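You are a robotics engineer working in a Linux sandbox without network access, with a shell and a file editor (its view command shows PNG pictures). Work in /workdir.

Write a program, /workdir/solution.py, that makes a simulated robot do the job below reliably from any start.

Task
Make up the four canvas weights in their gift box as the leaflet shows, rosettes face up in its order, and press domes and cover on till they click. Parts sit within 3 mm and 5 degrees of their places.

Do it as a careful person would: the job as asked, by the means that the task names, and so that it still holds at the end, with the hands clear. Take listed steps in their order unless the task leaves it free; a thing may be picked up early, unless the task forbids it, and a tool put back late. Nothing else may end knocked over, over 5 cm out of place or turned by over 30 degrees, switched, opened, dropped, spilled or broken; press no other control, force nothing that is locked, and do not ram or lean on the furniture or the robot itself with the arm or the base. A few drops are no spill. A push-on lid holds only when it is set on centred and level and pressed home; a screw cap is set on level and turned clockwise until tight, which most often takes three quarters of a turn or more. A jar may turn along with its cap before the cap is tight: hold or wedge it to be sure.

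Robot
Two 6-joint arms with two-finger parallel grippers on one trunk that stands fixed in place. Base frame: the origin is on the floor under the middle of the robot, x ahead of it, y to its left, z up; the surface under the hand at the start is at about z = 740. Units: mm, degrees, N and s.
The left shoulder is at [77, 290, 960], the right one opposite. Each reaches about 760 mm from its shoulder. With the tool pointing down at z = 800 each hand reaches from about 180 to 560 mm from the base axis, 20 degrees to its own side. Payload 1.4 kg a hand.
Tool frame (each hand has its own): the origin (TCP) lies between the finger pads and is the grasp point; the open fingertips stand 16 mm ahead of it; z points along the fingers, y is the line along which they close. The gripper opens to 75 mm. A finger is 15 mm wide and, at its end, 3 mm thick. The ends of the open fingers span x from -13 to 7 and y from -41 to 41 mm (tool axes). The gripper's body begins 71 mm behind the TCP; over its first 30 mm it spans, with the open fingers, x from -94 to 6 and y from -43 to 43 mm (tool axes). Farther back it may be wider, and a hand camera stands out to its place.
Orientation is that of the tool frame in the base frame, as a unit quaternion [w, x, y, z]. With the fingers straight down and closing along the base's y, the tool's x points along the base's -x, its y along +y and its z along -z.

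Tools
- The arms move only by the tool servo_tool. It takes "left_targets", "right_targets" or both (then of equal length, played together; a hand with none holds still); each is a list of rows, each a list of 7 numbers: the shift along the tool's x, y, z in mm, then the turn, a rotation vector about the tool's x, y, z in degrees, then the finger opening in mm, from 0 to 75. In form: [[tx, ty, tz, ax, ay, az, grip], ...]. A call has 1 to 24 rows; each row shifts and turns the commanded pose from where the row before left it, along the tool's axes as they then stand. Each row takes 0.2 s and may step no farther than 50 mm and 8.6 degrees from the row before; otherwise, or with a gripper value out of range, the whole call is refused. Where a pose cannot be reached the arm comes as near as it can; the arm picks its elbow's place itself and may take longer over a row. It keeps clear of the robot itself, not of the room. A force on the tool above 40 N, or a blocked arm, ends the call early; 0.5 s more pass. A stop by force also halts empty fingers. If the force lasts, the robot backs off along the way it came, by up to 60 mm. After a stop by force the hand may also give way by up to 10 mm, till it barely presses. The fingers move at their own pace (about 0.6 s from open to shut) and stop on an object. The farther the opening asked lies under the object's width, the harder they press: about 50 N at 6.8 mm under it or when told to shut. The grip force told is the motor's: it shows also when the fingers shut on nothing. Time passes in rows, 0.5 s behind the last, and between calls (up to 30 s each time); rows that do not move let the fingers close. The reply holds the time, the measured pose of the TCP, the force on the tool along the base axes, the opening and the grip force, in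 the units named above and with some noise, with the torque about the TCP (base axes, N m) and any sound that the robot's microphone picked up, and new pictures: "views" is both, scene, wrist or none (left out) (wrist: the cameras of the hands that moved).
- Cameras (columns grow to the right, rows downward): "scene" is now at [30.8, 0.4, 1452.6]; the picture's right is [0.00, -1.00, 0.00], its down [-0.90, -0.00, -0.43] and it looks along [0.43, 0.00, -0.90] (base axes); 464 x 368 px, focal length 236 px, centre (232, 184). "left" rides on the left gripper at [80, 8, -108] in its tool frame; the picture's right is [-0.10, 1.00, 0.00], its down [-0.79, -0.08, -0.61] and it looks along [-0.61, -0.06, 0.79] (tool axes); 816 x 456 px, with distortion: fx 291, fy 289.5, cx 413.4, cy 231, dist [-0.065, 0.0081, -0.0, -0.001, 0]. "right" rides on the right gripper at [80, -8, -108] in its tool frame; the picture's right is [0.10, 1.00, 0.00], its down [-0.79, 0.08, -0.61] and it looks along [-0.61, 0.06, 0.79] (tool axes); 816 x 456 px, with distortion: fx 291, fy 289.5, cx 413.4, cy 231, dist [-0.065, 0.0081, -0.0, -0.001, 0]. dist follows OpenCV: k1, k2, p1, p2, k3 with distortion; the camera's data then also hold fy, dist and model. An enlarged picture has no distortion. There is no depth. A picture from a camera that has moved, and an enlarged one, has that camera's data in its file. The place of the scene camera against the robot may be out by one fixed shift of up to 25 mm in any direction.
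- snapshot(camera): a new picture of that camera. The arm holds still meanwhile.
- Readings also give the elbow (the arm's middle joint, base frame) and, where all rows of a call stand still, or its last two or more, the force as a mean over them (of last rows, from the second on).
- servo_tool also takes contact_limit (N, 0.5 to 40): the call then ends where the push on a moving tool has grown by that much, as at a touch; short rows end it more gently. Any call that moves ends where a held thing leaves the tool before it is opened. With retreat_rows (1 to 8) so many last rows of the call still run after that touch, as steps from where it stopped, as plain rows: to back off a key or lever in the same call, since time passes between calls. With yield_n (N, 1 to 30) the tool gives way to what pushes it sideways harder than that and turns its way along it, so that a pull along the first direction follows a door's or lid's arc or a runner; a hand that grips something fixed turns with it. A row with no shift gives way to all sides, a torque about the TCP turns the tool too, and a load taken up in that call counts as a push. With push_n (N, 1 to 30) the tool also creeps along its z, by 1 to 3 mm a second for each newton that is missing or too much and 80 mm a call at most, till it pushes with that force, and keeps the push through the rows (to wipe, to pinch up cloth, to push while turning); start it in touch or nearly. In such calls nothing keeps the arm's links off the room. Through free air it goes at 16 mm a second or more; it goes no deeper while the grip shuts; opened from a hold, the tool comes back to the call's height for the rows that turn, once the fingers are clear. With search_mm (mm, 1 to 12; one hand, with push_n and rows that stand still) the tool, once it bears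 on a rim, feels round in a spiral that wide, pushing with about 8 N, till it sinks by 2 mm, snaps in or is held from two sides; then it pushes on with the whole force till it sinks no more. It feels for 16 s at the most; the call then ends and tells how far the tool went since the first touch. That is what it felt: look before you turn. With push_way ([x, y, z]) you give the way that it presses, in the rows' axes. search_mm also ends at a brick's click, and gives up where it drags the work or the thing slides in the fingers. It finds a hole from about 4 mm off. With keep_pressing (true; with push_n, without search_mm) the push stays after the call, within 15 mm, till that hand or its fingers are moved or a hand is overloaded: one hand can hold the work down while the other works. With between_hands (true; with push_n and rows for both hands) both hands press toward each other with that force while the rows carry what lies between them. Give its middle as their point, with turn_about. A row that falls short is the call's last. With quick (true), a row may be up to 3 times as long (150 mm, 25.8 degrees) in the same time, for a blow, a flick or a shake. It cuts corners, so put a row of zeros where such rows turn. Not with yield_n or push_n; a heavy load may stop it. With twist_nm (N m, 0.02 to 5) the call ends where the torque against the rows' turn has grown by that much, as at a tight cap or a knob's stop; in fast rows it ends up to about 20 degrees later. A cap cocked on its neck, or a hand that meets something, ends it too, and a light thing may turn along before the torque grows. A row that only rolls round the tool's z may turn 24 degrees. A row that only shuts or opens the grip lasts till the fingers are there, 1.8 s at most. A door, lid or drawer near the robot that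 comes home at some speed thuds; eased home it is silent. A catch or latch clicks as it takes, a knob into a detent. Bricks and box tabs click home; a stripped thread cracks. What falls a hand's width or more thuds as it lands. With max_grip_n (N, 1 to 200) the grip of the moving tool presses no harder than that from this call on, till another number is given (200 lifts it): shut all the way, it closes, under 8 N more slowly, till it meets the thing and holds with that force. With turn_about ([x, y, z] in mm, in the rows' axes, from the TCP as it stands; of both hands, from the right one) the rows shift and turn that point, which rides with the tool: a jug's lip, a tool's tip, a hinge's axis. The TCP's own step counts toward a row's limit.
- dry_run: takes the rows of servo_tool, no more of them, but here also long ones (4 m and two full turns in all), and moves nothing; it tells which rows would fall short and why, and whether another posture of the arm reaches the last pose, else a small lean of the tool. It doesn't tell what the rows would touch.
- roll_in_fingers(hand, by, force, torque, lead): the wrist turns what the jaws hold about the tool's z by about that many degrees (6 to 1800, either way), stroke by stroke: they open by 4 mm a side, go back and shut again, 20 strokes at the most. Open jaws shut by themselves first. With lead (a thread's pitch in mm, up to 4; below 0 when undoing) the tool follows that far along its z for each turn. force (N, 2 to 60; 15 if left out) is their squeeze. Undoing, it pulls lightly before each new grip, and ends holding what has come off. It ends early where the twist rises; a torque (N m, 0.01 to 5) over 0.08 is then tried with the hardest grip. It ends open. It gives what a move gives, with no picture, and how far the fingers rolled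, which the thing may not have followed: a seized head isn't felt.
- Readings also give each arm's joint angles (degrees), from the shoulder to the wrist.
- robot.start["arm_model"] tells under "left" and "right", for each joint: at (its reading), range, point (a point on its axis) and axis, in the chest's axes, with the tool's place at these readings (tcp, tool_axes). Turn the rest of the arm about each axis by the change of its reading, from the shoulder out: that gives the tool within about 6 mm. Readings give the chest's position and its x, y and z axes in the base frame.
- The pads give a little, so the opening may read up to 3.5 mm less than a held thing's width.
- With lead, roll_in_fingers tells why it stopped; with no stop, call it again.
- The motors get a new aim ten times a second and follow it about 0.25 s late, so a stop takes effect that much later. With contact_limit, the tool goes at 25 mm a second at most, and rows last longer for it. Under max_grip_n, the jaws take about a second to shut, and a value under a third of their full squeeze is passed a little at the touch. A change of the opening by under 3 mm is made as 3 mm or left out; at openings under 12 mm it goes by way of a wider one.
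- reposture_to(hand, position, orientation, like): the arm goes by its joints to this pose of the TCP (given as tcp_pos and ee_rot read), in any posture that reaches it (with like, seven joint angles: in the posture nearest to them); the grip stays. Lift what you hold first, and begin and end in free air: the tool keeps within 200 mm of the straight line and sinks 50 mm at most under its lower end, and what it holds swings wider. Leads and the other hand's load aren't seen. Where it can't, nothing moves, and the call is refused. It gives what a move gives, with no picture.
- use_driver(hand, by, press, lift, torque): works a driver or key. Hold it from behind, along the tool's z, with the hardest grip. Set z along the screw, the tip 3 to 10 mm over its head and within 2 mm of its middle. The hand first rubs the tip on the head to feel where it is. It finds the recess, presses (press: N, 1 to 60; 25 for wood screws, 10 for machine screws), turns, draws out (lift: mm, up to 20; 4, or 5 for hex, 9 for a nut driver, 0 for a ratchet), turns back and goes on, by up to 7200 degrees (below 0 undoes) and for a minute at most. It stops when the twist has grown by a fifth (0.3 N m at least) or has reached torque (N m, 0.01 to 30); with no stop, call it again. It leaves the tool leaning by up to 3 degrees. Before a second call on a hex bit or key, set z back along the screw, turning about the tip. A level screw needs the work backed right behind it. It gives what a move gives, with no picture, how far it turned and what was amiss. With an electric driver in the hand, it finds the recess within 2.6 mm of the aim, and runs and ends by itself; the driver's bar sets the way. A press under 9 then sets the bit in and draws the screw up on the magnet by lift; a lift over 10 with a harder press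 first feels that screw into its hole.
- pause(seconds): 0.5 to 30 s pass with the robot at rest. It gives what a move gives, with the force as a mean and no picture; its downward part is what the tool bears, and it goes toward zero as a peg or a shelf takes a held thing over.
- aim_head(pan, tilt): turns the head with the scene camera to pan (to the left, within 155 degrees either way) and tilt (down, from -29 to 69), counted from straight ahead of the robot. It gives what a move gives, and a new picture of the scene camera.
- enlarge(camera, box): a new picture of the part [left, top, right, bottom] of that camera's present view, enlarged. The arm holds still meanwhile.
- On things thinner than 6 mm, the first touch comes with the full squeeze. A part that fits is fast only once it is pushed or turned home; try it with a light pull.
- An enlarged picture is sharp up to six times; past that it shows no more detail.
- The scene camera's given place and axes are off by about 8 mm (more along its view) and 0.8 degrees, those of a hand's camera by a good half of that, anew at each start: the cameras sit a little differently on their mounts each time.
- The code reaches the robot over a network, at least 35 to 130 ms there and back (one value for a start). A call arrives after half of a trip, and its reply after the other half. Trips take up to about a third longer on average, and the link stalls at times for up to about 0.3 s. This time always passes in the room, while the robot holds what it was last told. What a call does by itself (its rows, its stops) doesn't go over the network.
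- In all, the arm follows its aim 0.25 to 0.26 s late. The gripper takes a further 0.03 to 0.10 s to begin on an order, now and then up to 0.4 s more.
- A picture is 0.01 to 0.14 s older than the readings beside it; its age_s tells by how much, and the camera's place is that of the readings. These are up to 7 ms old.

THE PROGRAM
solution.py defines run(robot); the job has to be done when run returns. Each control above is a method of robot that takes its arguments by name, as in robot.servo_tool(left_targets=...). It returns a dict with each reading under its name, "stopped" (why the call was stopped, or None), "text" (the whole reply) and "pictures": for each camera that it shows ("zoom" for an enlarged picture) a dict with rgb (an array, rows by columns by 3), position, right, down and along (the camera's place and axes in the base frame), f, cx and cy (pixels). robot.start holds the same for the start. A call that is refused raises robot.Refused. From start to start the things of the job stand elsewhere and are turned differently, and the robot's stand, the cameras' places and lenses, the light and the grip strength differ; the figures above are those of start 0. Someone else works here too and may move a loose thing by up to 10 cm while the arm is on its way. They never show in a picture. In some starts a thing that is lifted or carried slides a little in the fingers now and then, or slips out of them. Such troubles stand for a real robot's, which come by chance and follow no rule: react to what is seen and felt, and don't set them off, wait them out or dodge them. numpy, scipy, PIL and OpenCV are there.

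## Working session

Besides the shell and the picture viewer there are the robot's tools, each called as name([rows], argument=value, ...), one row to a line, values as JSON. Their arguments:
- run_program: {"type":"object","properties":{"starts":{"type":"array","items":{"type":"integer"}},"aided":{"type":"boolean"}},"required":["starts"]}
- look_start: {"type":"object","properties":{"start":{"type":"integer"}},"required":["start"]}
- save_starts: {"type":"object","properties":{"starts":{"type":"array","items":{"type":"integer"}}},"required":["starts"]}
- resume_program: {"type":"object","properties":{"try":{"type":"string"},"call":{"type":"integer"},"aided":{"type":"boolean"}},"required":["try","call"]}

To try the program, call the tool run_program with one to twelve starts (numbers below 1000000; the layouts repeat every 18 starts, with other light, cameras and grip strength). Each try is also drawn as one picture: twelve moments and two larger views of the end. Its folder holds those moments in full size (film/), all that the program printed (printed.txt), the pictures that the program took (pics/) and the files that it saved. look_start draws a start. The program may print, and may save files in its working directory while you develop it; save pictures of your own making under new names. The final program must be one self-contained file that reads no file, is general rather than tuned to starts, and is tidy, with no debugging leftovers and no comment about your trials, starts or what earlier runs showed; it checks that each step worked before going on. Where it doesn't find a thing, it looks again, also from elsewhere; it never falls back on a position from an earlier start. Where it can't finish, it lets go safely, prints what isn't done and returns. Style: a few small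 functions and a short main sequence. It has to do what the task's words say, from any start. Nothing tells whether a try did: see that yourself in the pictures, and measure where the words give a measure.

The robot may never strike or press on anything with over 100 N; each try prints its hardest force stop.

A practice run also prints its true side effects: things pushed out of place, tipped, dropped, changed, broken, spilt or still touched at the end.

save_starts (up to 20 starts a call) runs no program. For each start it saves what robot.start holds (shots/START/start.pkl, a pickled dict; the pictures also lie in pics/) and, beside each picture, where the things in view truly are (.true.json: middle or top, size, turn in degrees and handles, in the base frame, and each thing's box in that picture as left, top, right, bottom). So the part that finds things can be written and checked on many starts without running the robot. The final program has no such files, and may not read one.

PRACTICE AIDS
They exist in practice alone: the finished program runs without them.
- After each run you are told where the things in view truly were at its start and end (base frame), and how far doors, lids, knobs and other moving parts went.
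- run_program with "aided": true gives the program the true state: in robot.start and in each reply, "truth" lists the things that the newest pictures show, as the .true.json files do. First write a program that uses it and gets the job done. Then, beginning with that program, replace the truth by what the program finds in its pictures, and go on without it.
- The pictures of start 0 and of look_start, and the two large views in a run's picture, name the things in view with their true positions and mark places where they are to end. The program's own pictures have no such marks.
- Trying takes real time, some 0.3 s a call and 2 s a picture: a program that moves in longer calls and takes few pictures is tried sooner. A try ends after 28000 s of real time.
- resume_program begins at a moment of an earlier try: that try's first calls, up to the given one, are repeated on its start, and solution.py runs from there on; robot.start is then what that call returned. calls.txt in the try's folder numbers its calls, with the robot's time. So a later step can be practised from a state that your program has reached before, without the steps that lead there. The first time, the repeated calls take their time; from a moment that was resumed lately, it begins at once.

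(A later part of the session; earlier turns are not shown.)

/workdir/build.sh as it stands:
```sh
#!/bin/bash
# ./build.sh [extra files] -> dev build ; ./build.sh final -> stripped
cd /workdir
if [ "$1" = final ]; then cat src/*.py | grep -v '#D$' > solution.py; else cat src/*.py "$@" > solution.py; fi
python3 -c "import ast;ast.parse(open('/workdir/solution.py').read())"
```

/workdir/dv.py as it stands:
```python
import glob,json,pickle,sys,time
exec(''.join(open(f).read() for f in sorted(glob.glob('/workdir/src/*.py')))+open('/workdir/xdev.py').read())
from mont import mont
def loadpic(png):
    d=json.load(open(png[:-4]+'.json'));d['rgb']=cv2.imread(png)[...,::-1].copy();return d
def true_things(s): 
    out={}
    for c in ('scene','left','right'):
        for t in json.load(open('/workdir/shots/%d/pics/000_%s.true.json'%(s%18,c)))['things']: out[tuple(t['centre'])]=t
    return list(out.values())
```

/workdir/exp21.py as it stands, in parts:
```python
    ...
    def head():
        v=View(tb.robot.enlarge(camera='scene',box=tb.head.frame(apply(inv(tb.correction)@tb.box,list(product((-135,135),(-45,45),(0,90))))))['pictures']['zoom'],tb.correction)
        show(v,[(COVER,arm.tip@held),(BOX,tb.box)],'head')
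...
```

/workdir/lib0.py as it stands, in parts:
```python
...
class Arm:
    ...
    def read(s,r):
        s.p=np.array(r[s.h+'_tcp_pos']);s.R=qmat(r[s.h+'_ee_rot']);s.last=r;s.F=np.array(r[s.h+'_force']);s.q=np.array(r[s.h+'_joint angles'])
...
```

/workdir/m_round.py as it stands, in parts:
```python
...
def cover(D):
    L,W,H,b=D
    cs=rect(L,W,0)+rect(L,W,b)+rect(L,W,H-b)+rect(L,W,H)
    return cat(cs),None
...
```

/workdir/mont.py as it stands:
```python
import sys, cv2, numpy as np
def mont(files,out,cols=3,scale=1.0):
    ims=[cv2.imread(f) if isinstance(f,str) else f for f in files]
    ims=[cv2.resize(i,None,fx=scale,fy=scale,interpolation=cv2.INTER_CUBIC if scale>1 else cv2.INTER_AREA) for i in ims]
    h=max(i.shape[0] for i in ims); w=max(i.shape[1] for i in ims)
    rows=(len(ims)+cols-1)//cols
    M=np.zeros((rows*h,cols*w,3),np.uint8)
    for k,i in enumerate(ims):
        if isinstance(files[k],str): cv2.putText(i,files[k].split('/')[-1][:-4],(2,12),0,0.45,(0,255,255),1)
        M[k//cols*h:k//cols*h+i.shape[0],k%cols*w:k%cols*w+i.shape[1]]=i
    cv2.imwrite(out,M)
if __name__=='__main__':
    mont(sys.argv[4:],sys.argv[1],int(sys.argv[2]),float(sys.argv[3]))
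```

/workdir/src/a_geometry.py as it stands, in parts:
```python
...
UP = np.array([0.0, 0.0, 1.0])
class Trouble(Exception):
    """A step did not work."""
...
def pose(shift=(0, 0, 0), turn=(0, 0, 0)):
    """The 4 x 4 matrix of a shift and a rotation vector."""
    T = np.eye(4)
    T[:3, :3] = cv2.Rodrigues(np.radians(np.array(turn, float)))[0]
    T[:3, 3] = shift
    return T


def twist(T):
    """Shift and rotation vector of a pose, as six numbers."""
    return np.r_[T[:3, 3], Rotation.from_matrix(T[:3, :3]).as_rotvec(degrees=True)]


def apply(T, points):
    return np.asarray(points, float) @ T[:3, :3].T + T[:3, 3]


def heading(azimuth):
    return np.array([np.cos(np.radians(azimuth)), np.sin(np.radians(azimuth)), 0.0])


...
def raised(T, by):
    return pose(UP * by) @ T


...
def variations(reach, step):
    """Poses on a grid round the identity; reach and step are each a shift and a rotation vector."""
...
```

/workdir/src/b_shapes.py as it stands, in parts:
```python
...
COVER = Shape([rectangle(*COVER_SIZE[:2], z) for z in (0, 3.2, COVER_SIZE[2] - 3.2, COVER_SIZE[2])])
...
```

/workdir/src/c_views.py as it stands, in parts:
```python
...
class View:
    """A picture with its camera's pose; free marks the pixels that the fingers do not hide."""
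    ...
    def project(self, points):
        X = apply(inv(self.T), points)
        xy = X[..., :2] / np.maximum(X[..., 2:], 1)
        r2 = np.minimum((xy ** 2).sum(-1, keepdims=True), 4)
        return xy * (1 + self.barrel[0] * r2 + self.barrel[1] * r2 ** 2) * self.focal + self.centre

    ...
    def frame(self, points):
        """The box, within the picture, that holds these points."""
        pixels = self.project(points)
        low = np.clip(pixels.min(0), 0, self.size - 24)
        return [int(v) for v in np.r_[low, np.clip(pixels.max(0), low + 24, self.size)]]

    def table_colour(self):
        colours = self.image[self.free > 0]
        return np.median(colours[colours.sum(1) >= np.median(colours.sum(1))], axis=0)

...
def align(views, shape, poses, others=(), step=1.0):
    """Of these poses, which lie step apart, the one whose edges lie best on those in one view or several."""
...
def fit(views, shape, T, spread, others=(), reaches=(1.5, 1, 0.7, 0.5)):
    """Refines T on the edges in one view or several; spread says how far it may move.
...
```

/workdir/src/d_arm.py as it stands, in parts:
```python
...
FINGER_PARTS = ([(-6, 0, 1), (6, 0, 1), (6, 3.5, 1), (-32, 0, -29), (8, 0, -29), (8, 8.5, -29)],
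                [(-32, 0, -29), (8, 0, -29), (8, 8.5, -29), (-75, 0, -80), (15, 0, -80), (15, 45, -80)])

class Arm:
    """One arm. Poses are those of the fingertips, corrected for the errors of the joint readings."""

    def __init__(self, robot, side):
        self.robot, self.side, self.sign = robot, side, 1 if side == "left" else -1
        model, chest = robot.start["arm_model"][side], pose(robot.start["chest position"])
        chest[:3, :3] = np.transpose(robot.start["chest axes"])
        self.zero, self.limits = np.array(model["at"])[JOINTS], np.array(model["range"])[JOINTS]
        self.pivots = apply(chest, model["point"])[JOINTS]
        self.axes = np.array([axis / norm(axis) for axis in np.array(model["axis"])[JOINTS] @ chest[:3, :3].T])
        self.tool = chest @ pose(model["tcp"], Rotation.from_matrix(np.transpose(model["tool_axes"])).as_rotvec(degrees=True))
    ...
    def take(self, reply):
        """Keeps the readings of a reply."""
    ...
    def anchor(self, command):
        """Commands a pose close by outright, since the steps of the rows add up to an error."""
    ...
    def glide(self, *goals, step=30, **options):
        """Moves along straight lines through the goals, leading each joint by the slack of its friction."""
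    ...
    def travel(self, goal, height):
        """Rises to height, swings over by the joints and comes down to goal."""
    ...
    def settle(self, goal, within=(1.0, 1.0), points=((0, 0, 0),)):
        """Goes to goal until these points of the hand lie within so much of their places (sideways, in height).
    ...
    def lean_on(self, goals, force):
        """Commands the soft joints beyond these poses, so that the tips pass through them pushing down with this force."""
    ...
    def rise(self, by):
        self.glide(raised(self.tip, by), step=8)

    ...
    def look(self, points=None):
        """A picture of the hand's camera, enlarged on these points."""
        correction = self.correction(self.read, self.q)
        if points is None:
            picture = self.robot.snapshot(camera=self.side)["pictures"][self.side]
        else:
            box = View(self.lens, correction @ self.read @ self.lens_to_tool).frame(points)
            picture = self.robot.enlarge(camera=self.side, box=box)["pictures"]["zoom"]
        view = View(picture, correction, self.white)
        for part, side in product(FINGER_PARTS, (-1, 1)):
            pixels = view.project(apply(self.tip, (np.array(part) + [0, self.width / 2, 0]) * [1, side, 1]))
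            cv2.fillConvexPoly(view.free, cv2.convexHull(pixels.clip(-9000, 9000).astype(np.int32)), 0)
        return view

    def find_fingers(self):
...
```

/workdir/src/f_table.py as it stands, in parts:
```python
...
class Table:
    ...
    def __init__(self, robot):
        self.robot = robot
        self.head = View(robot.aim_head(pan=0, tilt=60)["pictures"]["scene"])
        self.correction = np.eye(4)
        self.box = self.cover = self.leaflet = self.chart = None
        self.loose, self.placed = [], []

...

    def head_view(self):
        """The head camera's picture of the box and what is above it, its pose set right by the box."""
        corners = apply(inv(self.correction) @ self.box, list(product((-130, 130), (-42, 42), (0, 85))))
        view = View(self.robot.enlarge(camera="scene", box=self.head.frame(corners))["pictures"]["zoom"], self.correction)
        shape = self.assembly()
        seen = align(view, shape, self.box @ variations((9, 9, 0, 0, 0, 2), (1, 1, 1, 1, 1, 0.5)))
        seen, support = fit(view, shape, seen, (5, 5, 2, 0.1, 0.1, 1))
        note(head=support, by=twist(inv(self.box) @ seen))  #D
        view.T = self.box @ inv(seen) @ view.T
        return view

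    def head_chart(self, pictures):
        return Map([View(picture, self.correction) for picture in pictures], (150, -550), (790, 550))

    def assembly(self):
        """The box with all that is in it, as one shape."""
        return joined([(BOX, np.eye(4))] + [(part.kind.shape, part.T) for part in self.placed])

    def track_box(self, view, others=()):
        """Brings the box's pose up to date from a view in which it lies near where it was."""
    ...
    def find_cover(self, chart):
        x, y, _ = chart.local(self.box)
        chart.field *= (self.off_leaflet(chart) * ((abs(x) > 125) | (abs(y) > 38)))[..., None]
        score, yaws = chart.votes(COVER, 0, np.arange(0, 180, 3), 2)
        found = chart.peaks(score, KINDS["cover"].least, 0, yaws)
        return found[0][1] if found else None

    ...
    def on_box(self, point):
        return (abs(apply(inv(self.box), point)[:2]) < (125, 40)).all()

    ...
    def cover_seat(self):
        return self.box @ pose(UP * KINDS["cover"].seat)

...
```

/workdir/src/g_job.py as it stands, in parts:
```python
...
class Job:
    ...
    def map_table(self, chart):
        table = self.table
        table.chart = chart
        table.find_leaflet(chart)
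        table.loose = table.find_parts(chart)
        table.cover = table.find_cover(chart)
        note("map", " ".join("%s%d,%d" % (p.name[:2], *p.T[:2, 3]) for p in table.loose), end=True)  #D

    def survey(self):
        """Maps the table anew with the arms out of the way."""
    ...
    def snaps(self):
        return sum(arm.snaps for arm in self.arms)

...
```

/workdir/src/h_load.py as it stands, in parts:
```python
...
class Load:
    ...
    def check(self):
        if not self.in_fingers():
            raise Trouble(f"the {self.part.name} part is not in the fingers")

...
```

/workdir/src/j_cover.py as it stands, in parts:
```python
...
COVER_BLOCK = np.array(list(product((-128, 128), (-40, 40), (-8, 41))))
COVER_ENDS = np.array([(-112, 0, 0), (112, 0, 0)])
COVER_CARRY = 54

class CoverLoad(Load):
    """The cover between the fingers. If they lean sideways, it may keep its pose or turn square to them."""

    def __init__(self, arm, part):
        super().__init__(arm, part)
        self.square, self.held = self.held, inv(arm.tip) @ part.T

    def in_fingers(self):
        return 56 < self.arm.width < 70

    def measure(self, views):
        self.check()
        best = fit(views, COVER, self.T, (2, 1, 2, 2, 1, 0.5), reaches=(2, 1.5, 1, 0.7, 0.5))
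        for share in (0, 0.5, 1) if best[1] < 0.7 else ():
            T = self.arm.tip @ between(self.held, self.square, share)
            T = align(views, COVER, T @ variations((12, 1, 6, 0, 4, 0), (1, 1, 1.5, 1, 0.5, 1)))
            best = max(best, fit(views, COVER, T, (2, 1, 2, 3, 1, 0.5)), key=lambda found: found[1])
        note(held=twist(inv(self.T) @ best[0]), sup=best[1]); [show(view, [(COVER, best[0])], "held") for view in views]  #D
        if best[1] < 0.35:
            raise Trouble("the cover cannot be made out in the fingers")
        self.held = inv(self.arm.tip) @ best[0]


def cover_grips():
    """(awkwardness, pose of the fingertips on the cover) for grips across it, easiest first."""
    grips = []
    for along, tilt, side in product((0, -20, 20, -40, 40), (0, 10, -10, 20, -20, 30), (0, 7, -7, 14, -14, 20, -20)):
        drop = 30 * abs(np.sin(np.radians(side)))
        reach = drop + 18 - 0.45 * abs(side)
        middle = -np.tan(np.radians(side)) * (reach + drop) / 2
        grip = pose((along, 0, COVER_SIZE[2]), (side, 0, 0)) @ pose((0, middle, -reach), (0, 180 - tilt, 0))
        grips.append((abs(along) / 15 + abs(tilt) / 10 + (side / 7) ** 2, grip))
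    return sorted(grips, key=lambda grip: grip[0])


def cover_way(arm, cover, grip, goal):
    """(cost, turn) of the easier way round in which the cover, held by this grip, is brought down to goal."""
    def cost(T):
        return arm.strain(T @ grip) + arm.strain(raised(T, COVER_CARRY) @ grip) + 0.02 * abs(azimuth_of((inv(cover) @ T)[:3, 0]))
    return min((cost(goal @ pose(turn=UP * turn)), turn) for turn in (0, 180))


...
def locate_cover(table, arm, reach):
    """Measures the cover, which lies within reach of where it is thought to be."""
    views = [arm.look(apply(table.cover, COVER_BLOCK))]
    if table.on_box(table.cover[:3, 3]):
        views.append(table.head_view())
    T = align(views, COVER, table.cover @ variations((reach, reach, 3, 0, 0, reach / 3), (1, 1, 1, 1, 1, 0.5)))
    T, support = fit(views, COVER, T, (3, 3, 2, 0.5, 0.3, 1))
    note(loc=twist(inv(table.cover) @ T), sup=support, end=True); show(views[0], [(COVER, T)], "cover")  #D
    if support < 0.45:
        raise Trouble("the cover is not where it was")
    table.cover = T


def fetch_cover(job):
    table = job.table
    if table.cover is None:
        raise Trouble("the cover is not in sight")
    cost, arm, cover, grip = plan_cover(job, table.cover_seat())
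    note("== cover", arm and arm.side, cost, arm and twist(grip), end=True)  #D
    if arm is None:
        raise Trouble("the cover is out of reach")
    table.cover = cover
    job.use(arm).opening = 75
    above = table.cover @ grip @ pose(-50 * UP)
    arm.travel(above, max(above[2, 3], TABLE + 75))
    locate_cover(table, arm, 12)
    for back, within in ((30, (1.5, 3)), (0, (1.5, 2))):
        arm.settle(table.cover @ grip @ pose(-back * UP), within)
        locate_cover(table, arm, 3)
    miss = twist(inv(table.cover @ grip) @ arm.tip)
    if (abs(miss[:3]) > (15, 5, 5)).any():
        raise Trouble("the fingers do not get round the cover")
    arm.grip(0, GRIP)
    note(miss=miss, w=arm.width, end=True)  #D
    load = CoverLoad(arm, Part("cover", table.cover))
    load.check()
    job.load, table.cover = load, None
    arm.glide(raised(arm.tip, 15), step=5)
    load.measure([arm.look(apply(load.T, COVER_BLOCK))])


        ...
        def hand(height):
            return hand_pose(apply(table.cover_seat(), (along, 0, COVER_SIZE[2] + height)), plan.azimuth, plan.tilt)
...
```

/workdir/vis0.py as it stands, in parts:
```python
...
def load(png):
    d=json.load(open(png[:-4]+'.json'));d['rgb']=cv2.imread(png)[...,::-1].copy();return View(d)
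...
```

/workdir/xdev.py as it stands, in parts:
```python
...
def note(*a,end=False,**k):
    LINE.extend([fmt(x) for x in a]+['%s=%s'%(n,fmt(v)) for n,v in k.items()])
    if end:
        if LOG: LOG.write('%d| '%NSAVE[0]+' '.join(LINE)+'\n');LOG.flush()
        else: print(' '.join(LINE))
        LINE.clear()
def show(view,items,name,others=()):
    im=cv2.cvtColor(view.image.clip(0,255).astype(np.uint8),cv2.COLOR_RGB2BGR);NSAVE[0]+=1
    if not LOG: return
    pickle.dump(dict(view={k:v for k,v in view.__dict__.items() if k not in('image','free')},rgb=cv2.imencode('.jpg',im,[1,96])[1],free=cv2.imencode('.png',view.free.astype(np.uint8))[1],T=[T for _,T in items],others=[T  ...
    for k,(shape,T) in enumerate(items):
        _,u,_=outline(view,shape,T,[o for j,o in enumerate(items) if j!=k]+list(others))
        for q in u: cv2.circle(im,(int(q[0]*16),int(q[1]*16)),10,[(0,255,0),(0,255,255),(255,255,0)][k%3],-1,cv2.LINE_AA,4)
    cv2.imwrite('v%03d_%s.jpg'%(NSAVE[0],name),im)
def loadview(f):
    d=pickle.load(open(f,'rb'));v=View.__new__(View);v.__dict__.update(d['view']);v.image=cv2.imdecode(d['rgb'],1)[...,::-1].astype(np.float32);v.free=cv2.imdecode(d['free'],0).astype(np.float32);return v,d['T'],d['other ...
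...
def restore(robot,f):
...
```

View /tmp/m.jpg

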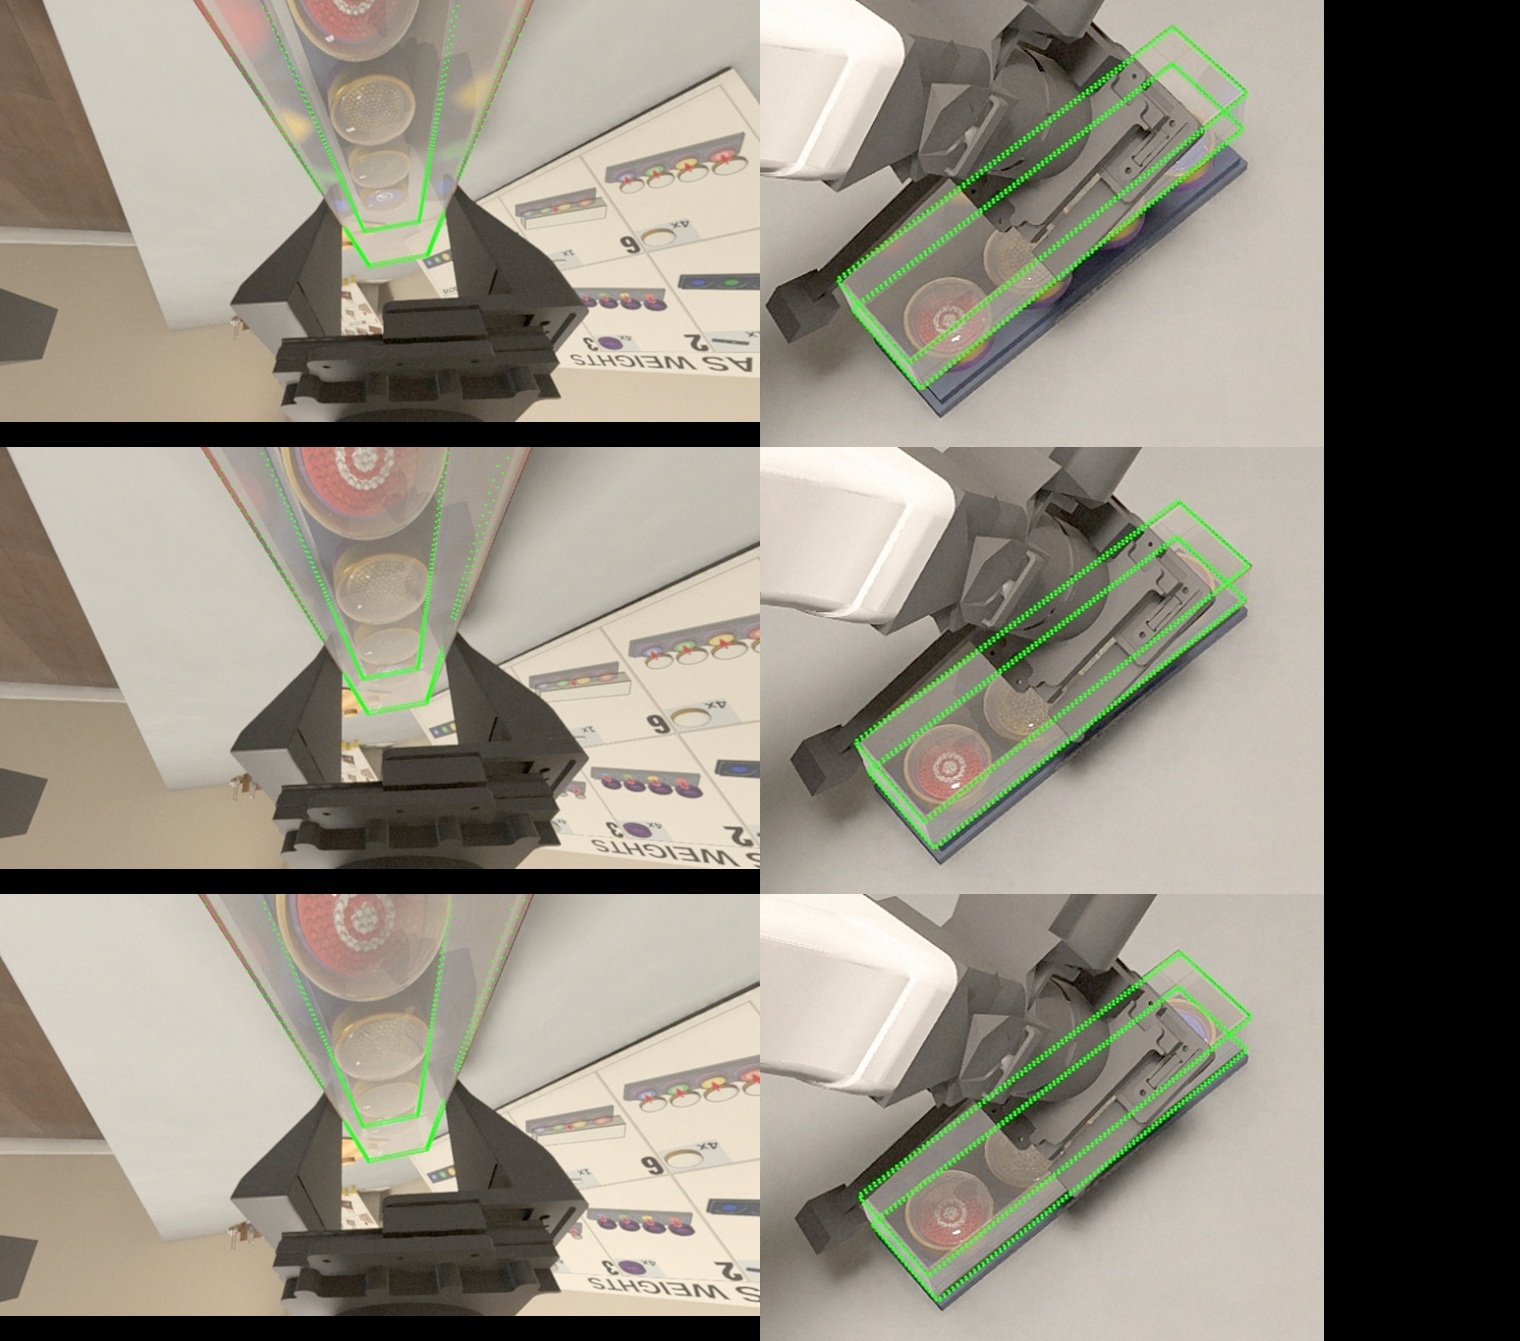

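```bash
cd /workdir && python3 - <<'E'
p='src/f_table.py';s=open(p).read()
old=s[s.index('    def head_view(self):'):s.index('    def head_chart')]
new='''    def head_view(self):
        """The head camera's picture of the box and what is above it, its pose set right by the box."""
        corners = apply(self.box_seen, list(product((-130, 130), (-42, 42), (0, 85))))
        picture = self.robot.enlarge(camera="scene", box=self.head.frame(corners))["pictures"]["zoom"]
        return View(picture, self.box @ inv(self.box_seen))

    def register_head(self):
        """Learns where exactly the head camera sees the box, while nothing hides it."""
        self.box_seen = inv(self.correction) @ self.box
        view, shape = self.head_view(), self.assembly()
        T = align(view, shape, self.box @ variations((9, 9, 0, 0, 0, 2), (1, 1, 1, 1, 1, 0.5)))
        T, support = fit(view, shape, T, (5, 5, 2, 0.1, 0.1, 1))
        note(head=support, by=twist(inv(self.box) @ T))  #D
        self.box_seen = self.box_seen @ inv(self.box) @ T

'''
s=s.replace(old,new).replace("self.box = self.cover = self.leaflet = self.chart = None","self.box = self.box_seen = self.cover = self.leaflet = self.chart = None")
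open(p,'w').write(s)
p='src/g_job.py';s=open(p).read()
s=s.replace('''        table.cover = table.find_cover(chart)
''','''        if table.cover is None or not table.on_box(table.cover[:3, 3]):
            table.cover = table.find_cover(chart)
        table.register_head()
''')
open(p,'w').write(s)
p='src/c_views.py';s=open(p).read()
s=s.replace('''    def table_colour(self):''','''    def hide(self, points):
        """Marks the pixels that a thing with these corners hides."""
        cv2.fillConvexPoly(self.free, cv2.convexHull(self.project(points).clip(-9000, 9000).astype(np.int32)), 0)

    def table_colour(self):''')
open(p,'w').write(s)
p='src/d_arm.py';s=open(p).read()
s=s.replace('''        for part, side in product(FINGER_PARTS, (-1, 1)):
            pixels = view.project(apply(self.tip, (np.array(part) + [0, self.width / 2, 0]) * [1, side, 1]))
            cv2.fillConvexPoly(view.free, cv2.convexHull(pixels.clip(-9000, 9000).astype(np.int32)), 0)
        return view
''','''        return self.masked(view, FINGER_PARTS)

    def masked(self, view, parts):
        for part, side in product(parts, (-1, 1)):
            view.hide(apply(self.tip, (np.array(part) + [0, self.width / 2, 0]) * [1, side, 1]))
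        return view
''')
s=s.replace('''

class Arm:''','''BODY_PARTS = (list(product((-94, 8), (-32, 25), (-80, -125))), list(product((-84, -4), (-32, 10), (-125, -260))))


class Arm:''',1)
open(p,'w').write(s)

p='src/j_cover.py';s=open(p).read()
old=s[s.index('class CoverLoad'):s.index('def cover_grips')]
new='''class CoverLoad(Load):
    """The cover between the fingers. If they lean sideways, it keeps its pose unless it turns square to them."""

    def __init__(self, arm, part):
        super().__init__(arm, part)
        self.square, self.held = self.held, inv(arm.tip) @ part.T

    def in_fingers(self):
        return 56 < self.arm.width < 70

    def measure(self, views, search=False):
        self.check()
        if self.arm.width < 60.5 and abs(self.held[1, 2]) > 0.08:
            self.held = self.square
        best = fit(views, COVER, self.T, (2, 1, 1, 1, 1, 0.5), reaches=(2, 1.5, 1, 0.7, 0.5))
        if search or best[1] < 0.5:
            T = align(views, COVER, self.T @ variations((14, 2, 6, 0, 5, 0), (1, 2, 1.5, 1, 0.5, 1)))
            best = max(best, fit(views, COVER, T, (2, 1, 2, 1, 1, 0.5)), key=lambda found: found[1])
        note(held=twist(inv(self.T) @ best[0]), sup=best[1]); [show(view, [(COVER, best[0])], "held") for view in views]  #D
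        if best[1] < 0.35:
            raise Trouble("the cover cannot be made out in the fingers")
        self.held = inv(self.arm.tip) @ best[0]


'''
s=s.replace(old,new)
s=s.replace('''    views = [arm.look(apply(table.cover, COVER_BLOCK))]
    if table.on_box(table.cover[:3, 3]):
        views.append(table.head_view())
    T = align(views, COVER''','''    view = arm.look(apply(table.cover, COVER_BLOCK))
    T = align(view, COVER''').replace("T, support = fit(views, COVER, T, (3, 3, 2, 0.5, 0.3, 1))","T, support = fit(view, COVER, T, (3, 3, 2, 0.5, 0.3, 1))").replace('show(views[0], [(COVER, T)], "cover")','show(view, [(COVER, T)], "cover")')
s=s.replace('''    arm.glide(raised(arm.tip, 15), step=5)
    load.measure([arm.look(apply(load.T, COVER_BLOCK))])
''','''    arm.glide(raised(arm.tip, 15), step=5)
''')
open(p,'w').write(s)
E
cat > exp23.py <<'E'
CK='/workdir/runs/033_start48/ck0712_domes.pkl'
def run(robot):
    job=restore(robot,CK);table=job.table;job.survey();fetch_cover(job);load=job.load;arm=load.arm
    _,turn=cover_way(arm,load.part.T,inv(load.held),table.cover_seat())
    def place(h,off=(0,0)): return table.cover_seat()@pose(UP*h,UP*turn)@pose((*off,0))
    def meas(box=False,search=False):
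        v=arm.look(apply(load.T,COVER_BLOCK))
        if box: table.track_box(v)
        load.measure([v,arm.masked(table.head_view(),FINGER_PARTS+BODY_PARTS)],search);note('rel',twist(inv(place(0))@load.T),end=True)
    def st(l): note(l,twist(inv(place(0))@load.T),arm.force,arm.width)
    for k,(mode,off) in enumerate([('own',(0,0)),('own',(2,2)),('own',(-2.5,-1.5)),('own',(3,-2)),('robot',(2,2)),('robot',(-2.5,-1.5)),('robot',(0,0))]):
        note('==',mode,off,end=True)
        if k: arm.rise(45);job.survey()
        A=load.hand(place(COVER_CARRY));arm.travel(A,A[2,3]);meas(True,True)
        arm.glide(load.hand(place(44)),step=8);meas(True)
        arm.glide(load.hand(place(13,off)),step=8);meas()
        arm.settle(load.hand(place(12,off)),(1,1.5),apply(load.held,COVER_ENDS));meas()
        ok=arm.settle(load.hand(place(1,off)),(1,1.5),apply(load.held,COVER_ENDS));st(ok)
        if mode=='own':
            for r0,r1 in((1.5,4),(4,6.5)):
                arm.lean_on([pose(r*heading(a))@load.hand(place(1,off)) for r,a in zip(np.linspace(r0,r1,23),np.arange(23)*45)]+[load.hand(place(1,off))],3);st('spiral')
        else:
            for _ in range(2):
                arm.take(arm.robot.servo_tool(**{arm.side+'_targets':[[0.]*7]*3},push_n=8,search_mm=5,push_way=(arm.read[:3,:3].T@-UP).tolist()));st('search');arm.anchor(arm.read)
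        note(end=True);meas(False,True)
        if job.snaps(): break
E
./build.sh xdev.py exp23.py
```

```text
(no output)
```

resume_program(try="033_start48", call=712)

```text
start 48: the program crashed; ended at 1158 s after 205 calls; force stops 0; side effects: weights cover is still touched; picture: runs/034_start48/film.png
truly, at the start (base frame, mm): gift box base middle [395.0, 43.0, 748.0], turned -48.0 degrees; weight shell middle [304.0, 200.0, 750.0], turned 62.0 degrees; rosette disc middle [531.0, -231.0, 757.0], turned -90.0 degrees; weight shell middle [311.0, 277.0, 750.0], turned -83.0 degrees; steel slug middle [382.0, 192.0, 746.0], turned 8.0 degrees; rosette disc middle [460.0, -162.0, 757.0], turned -90.0 degrees; weight shell middle [579.0, 222.0, 750.0], turned 97.0 degrees; steel slug middle [582.0, 294.0, 746.0], turned -41.0 degrees; rosette disc middle [530.0, -161.0, 757.0], turned -90.0 degrees; weight shell middle [380.0, 287.0, 750.0], turned -96.0 degrees; steel slug middle [476.0, 234.0, 746.0], turned -147.0 degrees; rosette disc middle [461.0, -232.0, 757.0], turned -90.0 degrees; gold-rimmed dome middle [337.0, -319.0, 749.0], turned -92.0 degrees; gold-rimmed dome middle [366.0, -249.0, 749.0], turned -86.0 degrees; gold-rimmed dome middle [327.0, -173.0, 749.0], turned -131.0 degrees; gold-rimmed dome middle [611.0, -284.0, 749.0], turned 129.0 degrees
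truly, at the end (base frame, mm): gift box base middle [394.0, 42.0, 748.0], turned -47.0 degrees; weight shell middle [452.0, -19.0, 760.0], turned 41.0 degrees; rosette disc middle [336.0, 102.0, 769.0], turned -13.0 degrees; weight shell middle [374.0, 62.0, 760.0], turned -114.0 degrees; steel slug middle [451.0, -19.0, 760.0], turned -13.0 degrees; rosette disc middle [375.0, 62.0, 769.0], turned -133.0 degrees; weight shell middle [413.0, 22.0, 760.0], turned 66.0 degrees; rosette disc middle [413.0, 21.0, 769.0], turned -17.0 degrees; weight shell middle [336.0, 103.0, 760.0], turned -130.0 degrees; steel slug middle [413.0, 21.0, 760.0], turned -174.0 degrees; rosette disc middle [452.0, -20.0, 769.0], turned -139.0 degrees; gold-rimmed dome middle [452.0, -19.0, 775.0], turned -126.0 degrees; gold-rimmed dome middle [374.0, 62.0, 775.0], turned -136.0 degrees; gold-rimmed dome middle [336.0, 103.0, 775.0], turned 167.0 degrees; gold-rimmed dome middle [413.0, 22.0, 775.0], turned 113.0 degrees; box cover middle [394.0, 42.0, 770.0], turned -47.0 degrees
Traceback (most recent call last):
  File "solution.py", line 1641, in run
    note(end=True);meas(False,True)
                   ~~~~^^^^^^^^^^^^
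  File "solution.py", line 1625, in meas
    load.measure([v,arm.masked(table.head_view(),FINGER_PARTS+BODY_PARTS)],search);note('rel',twist(inv(place(0))@load.T),end=True)
    ~~~~~~~~~~~~^^^^^^^^^^^^^^^^^^^^^^^^^^^^^^^^^^^^^^^^^^^^^^^^^^^^^^^^^^^^^^^^^^
  File "solution.py", line 1370, in measure
    raise Trouble("the cover cannot be made out in the fingers")
<run_path>.Trouble: the cover cannot be made out in the fingers
```

```bash
cd /workdir && cut -c1-260 runs/034_start48/log.txt; python3 - <<'E'
from dv import *
ims=[]
for n in (5,7,11,13):
    f=glob.glob('runs/034_start48/v%03d*.pkl'%n)[0];v,Ts,_=loadview(f);im=cv2.imread(f[:-3]+'jpg')*(.5+.5*v.free[...,None]);im=(255*(im/255.)**.6).astype(np.uint8);ims.append(cv2.resize(im,None,fx=1.4,fy=1.4,interpolation=cv2.INTER_CUBIC))
mont(ims,'/tmp/m.jpg',2)
E
```

```text
0| BOX=[1.8 -0.2 -4.4] head=0.75 by=[-1.4 -2.7 0.3 0.0 -0.0 0.1] map 
0| == cover left 6.88 [0.0 0.9 22.4 2.5 149.8 9.2]
0| loc=[0.3 4.0 -1.3 0.1 0.1 0.1] sup=0.57
1| loc=[-4.1 0.3 2.0 0.4 -0.2 0.1] sup=0.69
2| loc=[-0.4 0.1 0.4 0.1 -0.0 -0.0] sup=0.61
3| miss=[-0.4 -1.3 0.5 0.2 0.3 -0.2] w=61.40
3| == own (0, 0)
5| box=0.67 moved=[-2.5 -0.9 0.5] held=[2.1 0.1 -0.1 -0.3 -0.1 -0.0] sup=0.67 rel [-2.5 0.5 48.6 -0.9 1.0 -0.9]
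7| box=0.67 moved=[-0.6 0.2 -0.6] held=[-0.2 -0.2 0.3 0.1 -0.0 -0.2] sup=0.66 rel [-3.3 -1.7 41.7 -0.3 0.6 -0.1]
9| held=[-0.1 0.0 -0.1 0.3 -0.3 -0.0] sup=0.55 rel [-6.8 0.8 9.1 0.3 0.9 -0.2]
11| held=[1.0 -0.5 -0.0 0.5 -0.3 -0.2] sup=0.61 rel [0.7 -1.1 11.3 0.3 0.4 -0.1]
11| True [-0.0 0.9 2.0 -0.4 -0.1 -0.0] [-0.8 -0.6 0.3] 60.80 spiral [0.6 -1.9 0.5 -0.3 -0.4 -0.2] [-1.3 0.3 6.0] 60.80 spiral [0.9 -1.6 0.4 -0.5 -0.5 0.1] [0.8 -0.1 5.2] 60.70
13| held=[0.6 0.6 1.5 0.7 0.1 0.3] sup=0.67 rel [1.5 -1.0 2.0 0.3 -0.3 0.3]
13| == own (2, 2)
13| BOX=[1.1 1.9 -5.5] head=0.77 by=[-1.4 -2.4 0.1 0.0 -0.0 0.0] map 
15| box=0.64 moved=[-3.3 -0.5 0.2] held=[-2.3 0.5 0.3 0.6 1.0 -0.0] sup=0.71 rel [-4.6 -0.3 48.2 0.1 1.8 -1.1]
17| box=0.65 moved=[0.2 0.1 -0.3] held=[0.3 0.0 -0.3 0.2 0.0 0.0] sup=0.71 rel [-4.7 -1.1 40.4 -0.1 1.3 0.2]
19| held=[1.0 -0.7 -0.5 -0.8 -0.6 -0.4] sup=0.60 rel [-0.8 1.3 9.4 -1.0 0.2 -0.5]
21| held=[-0.3 -0.3 0.0 -0.2 -0.0 -0.1] sup=0.62 rel [1.2 1.5 11.7 -1.4 0.3 -0.1]
21| False [1.8 -0.6 1.5 -0.3 -0.5 -0.2] [-0.6 1.9 7.2] 60.50 spiral [1.2 -1.4 0.7 -1.0 0.1 -0.1] [-0.7 -0.3 7.5] 60.50 spiral [1.4 -0.7 0.5 -0.5 -0.1 0.2] [-1.6 0.9 6.5] 60.50
23| held=[1.3 0.3 -0.0 0.6 -0.4 0.2] sup=0.63 rel [2.7 -0.4 0.5 0.0 -0.5 0.3]
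23| == own (-2.5, -1.5)
23| BOX=[1.0 0.6 -1.6] head=0.81 by=[-0.2 0.3 -0.1 0.0 -0.0 -0.3] map 
25| box=0.70 moved=[-0.5 0.3 -0.1] held=[1.4 -0.9 0.4 -0.9 0.6 -0.5] sup=0.70 rel [-6.6 -1.2 48.9 3.6 2.5 -0.4]
27| box=0.65 moved=[0.5 1.1 0.3] held=[-0.3 -0.4 -0.4 0.0 -0.2 -0.0] sup=0.73 rel [-4.6 -1.9 38.1 -0.5 1.1 -0.2]
29| held=[-0.1 0.9 0.3 0.2 -0.8 0.1] sup=0.61 rel [-6.0 -3.1 9.5 -0.1 0.1 0.3]
31| held=[0.5 0.1 0.1 0.2 -0.3 0.1] sup=0.67 rel [-2.6 -1.0 10.9 0.7 -0.4 0.0]
31| False [-0.3 -1.2 1.7 -0.2 -1.2 -0.1] [1.1 -1.1 3.9] 59.40 spiral [0.2 -1.2 0.9 0.0 -0.8 -0.1] [-1.1 1.0 6.1] 59.40 spiral [0.2 -1.9 0.9 0.2 -0.7 -0.0] [0.0 0.6 4.9] 59.40
33| held=[1.3 0.1 -0.5 -0.3 -0.0 -0.1] sup=0.59 rel [1.5 -1.8 0.5 -0.1 -0.8 -0.1]
33| == own (3, -2)
33| BOX=[-1.5 0.5 -1.6] head=0.84 by=[-1.9 -1.3 -0.8 0.0 -0.0 -0.5] map 
35| box=0.67 moved=[-3.2 0.3 -0.0] held=[-2.3 -0.1 -0.2 -0.0 0.9 -0.2] sup=0.65 rel [-3.8 -0.1 49.7 -0.4 1.9 -0.3]
37| box=0.67 moved=[-0.3 -0.2 -0.1] held=[0.9 -0.3 0.1 -0.2 -0.0 0.0] sup=0.67 rel [-4.8 -1.1 39.1 -0.3 1.2 0.0]
39| held=[-0.6 0.0 1.2 -0.1 -0.4 0.1] sup=0.59 rel [-3.1 -3.8 10.3 -0.3 0.7 0.1]
41| held=[-0.3 -0.0 -0.3 0.3 0.0 -0.2] sup=0.58 rel [3.0 -1.6 11.2 0.3 0.6 -0.3]
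41| False [3.1 -0.9 8.0 0.0 -0.1 -0.1] [-0.8 1.3 6.2] 59.40 spiral [3.4 -1.7 7.1 0.3 -0.2 -0.2] [-3.7 1.3 10.2] 59.40 spiral [4.1 -0.5 6.5 0.6 -0.2 -0.0] [-2.5 1.6 9.4] 59.40
43| held=[2.2 -0.3 -0.2 -0.5 0.0 -0.0] sup=0.58 rel [6.4 -0.9 6.3 0.2 -0.2 -0.0]
43| == robot (2, 2)
43| BOX=[3.9 -0.3 -3.1] head=0.81 by=[-0.5 -1.7 0.5 0.0 -0.1 0.0] map 
45| box=0.68 moved=[-2.4 -1.0 0.2] held=[-1.7 0.6 0.0 0.7 -0.0 0.2] sup=0.66 rel [-6.4 0.9 47.8 0.2 1.1 -0.3]
47| box=0.67 moved=[-0.4 -0.3 -0.1] held=[0.1 0.2 -0.3 0.3 -0.0 0.2] sup=0.67 rel [-4.7 -1.2 40.7 0.0 1.0 -0.1]
49| held=[1.1 0.1 0.1 0.4 -0.6 0.0] sup=0.54 rel [-2.6 1.9 9.8 0.2 0.3 -0.1]
51| held=[-0.1 0.2 0.0 0.1 -0.1 -0.0] sup=0.53 rel [1.4 2.2 10.7 0.1 -0.4 0.1]
51| True [1.1 2.1 1.5 0.1 0.1 -0.1] [-1.5 0.0 0.1] 59.40 the left tool went since =[2.3, -1.6, -2.9] search [6.6 3.8 -2.0 0.2 -7.7 -0.1] [-4.4 0.8 9.3] 59.40 the left tool went since =[1.4, -2.3, -3.5] search [13.6 4.5 -2.6 0.3 -15.8 0.8] [-4.9 0.9 11.0] 59.40
```

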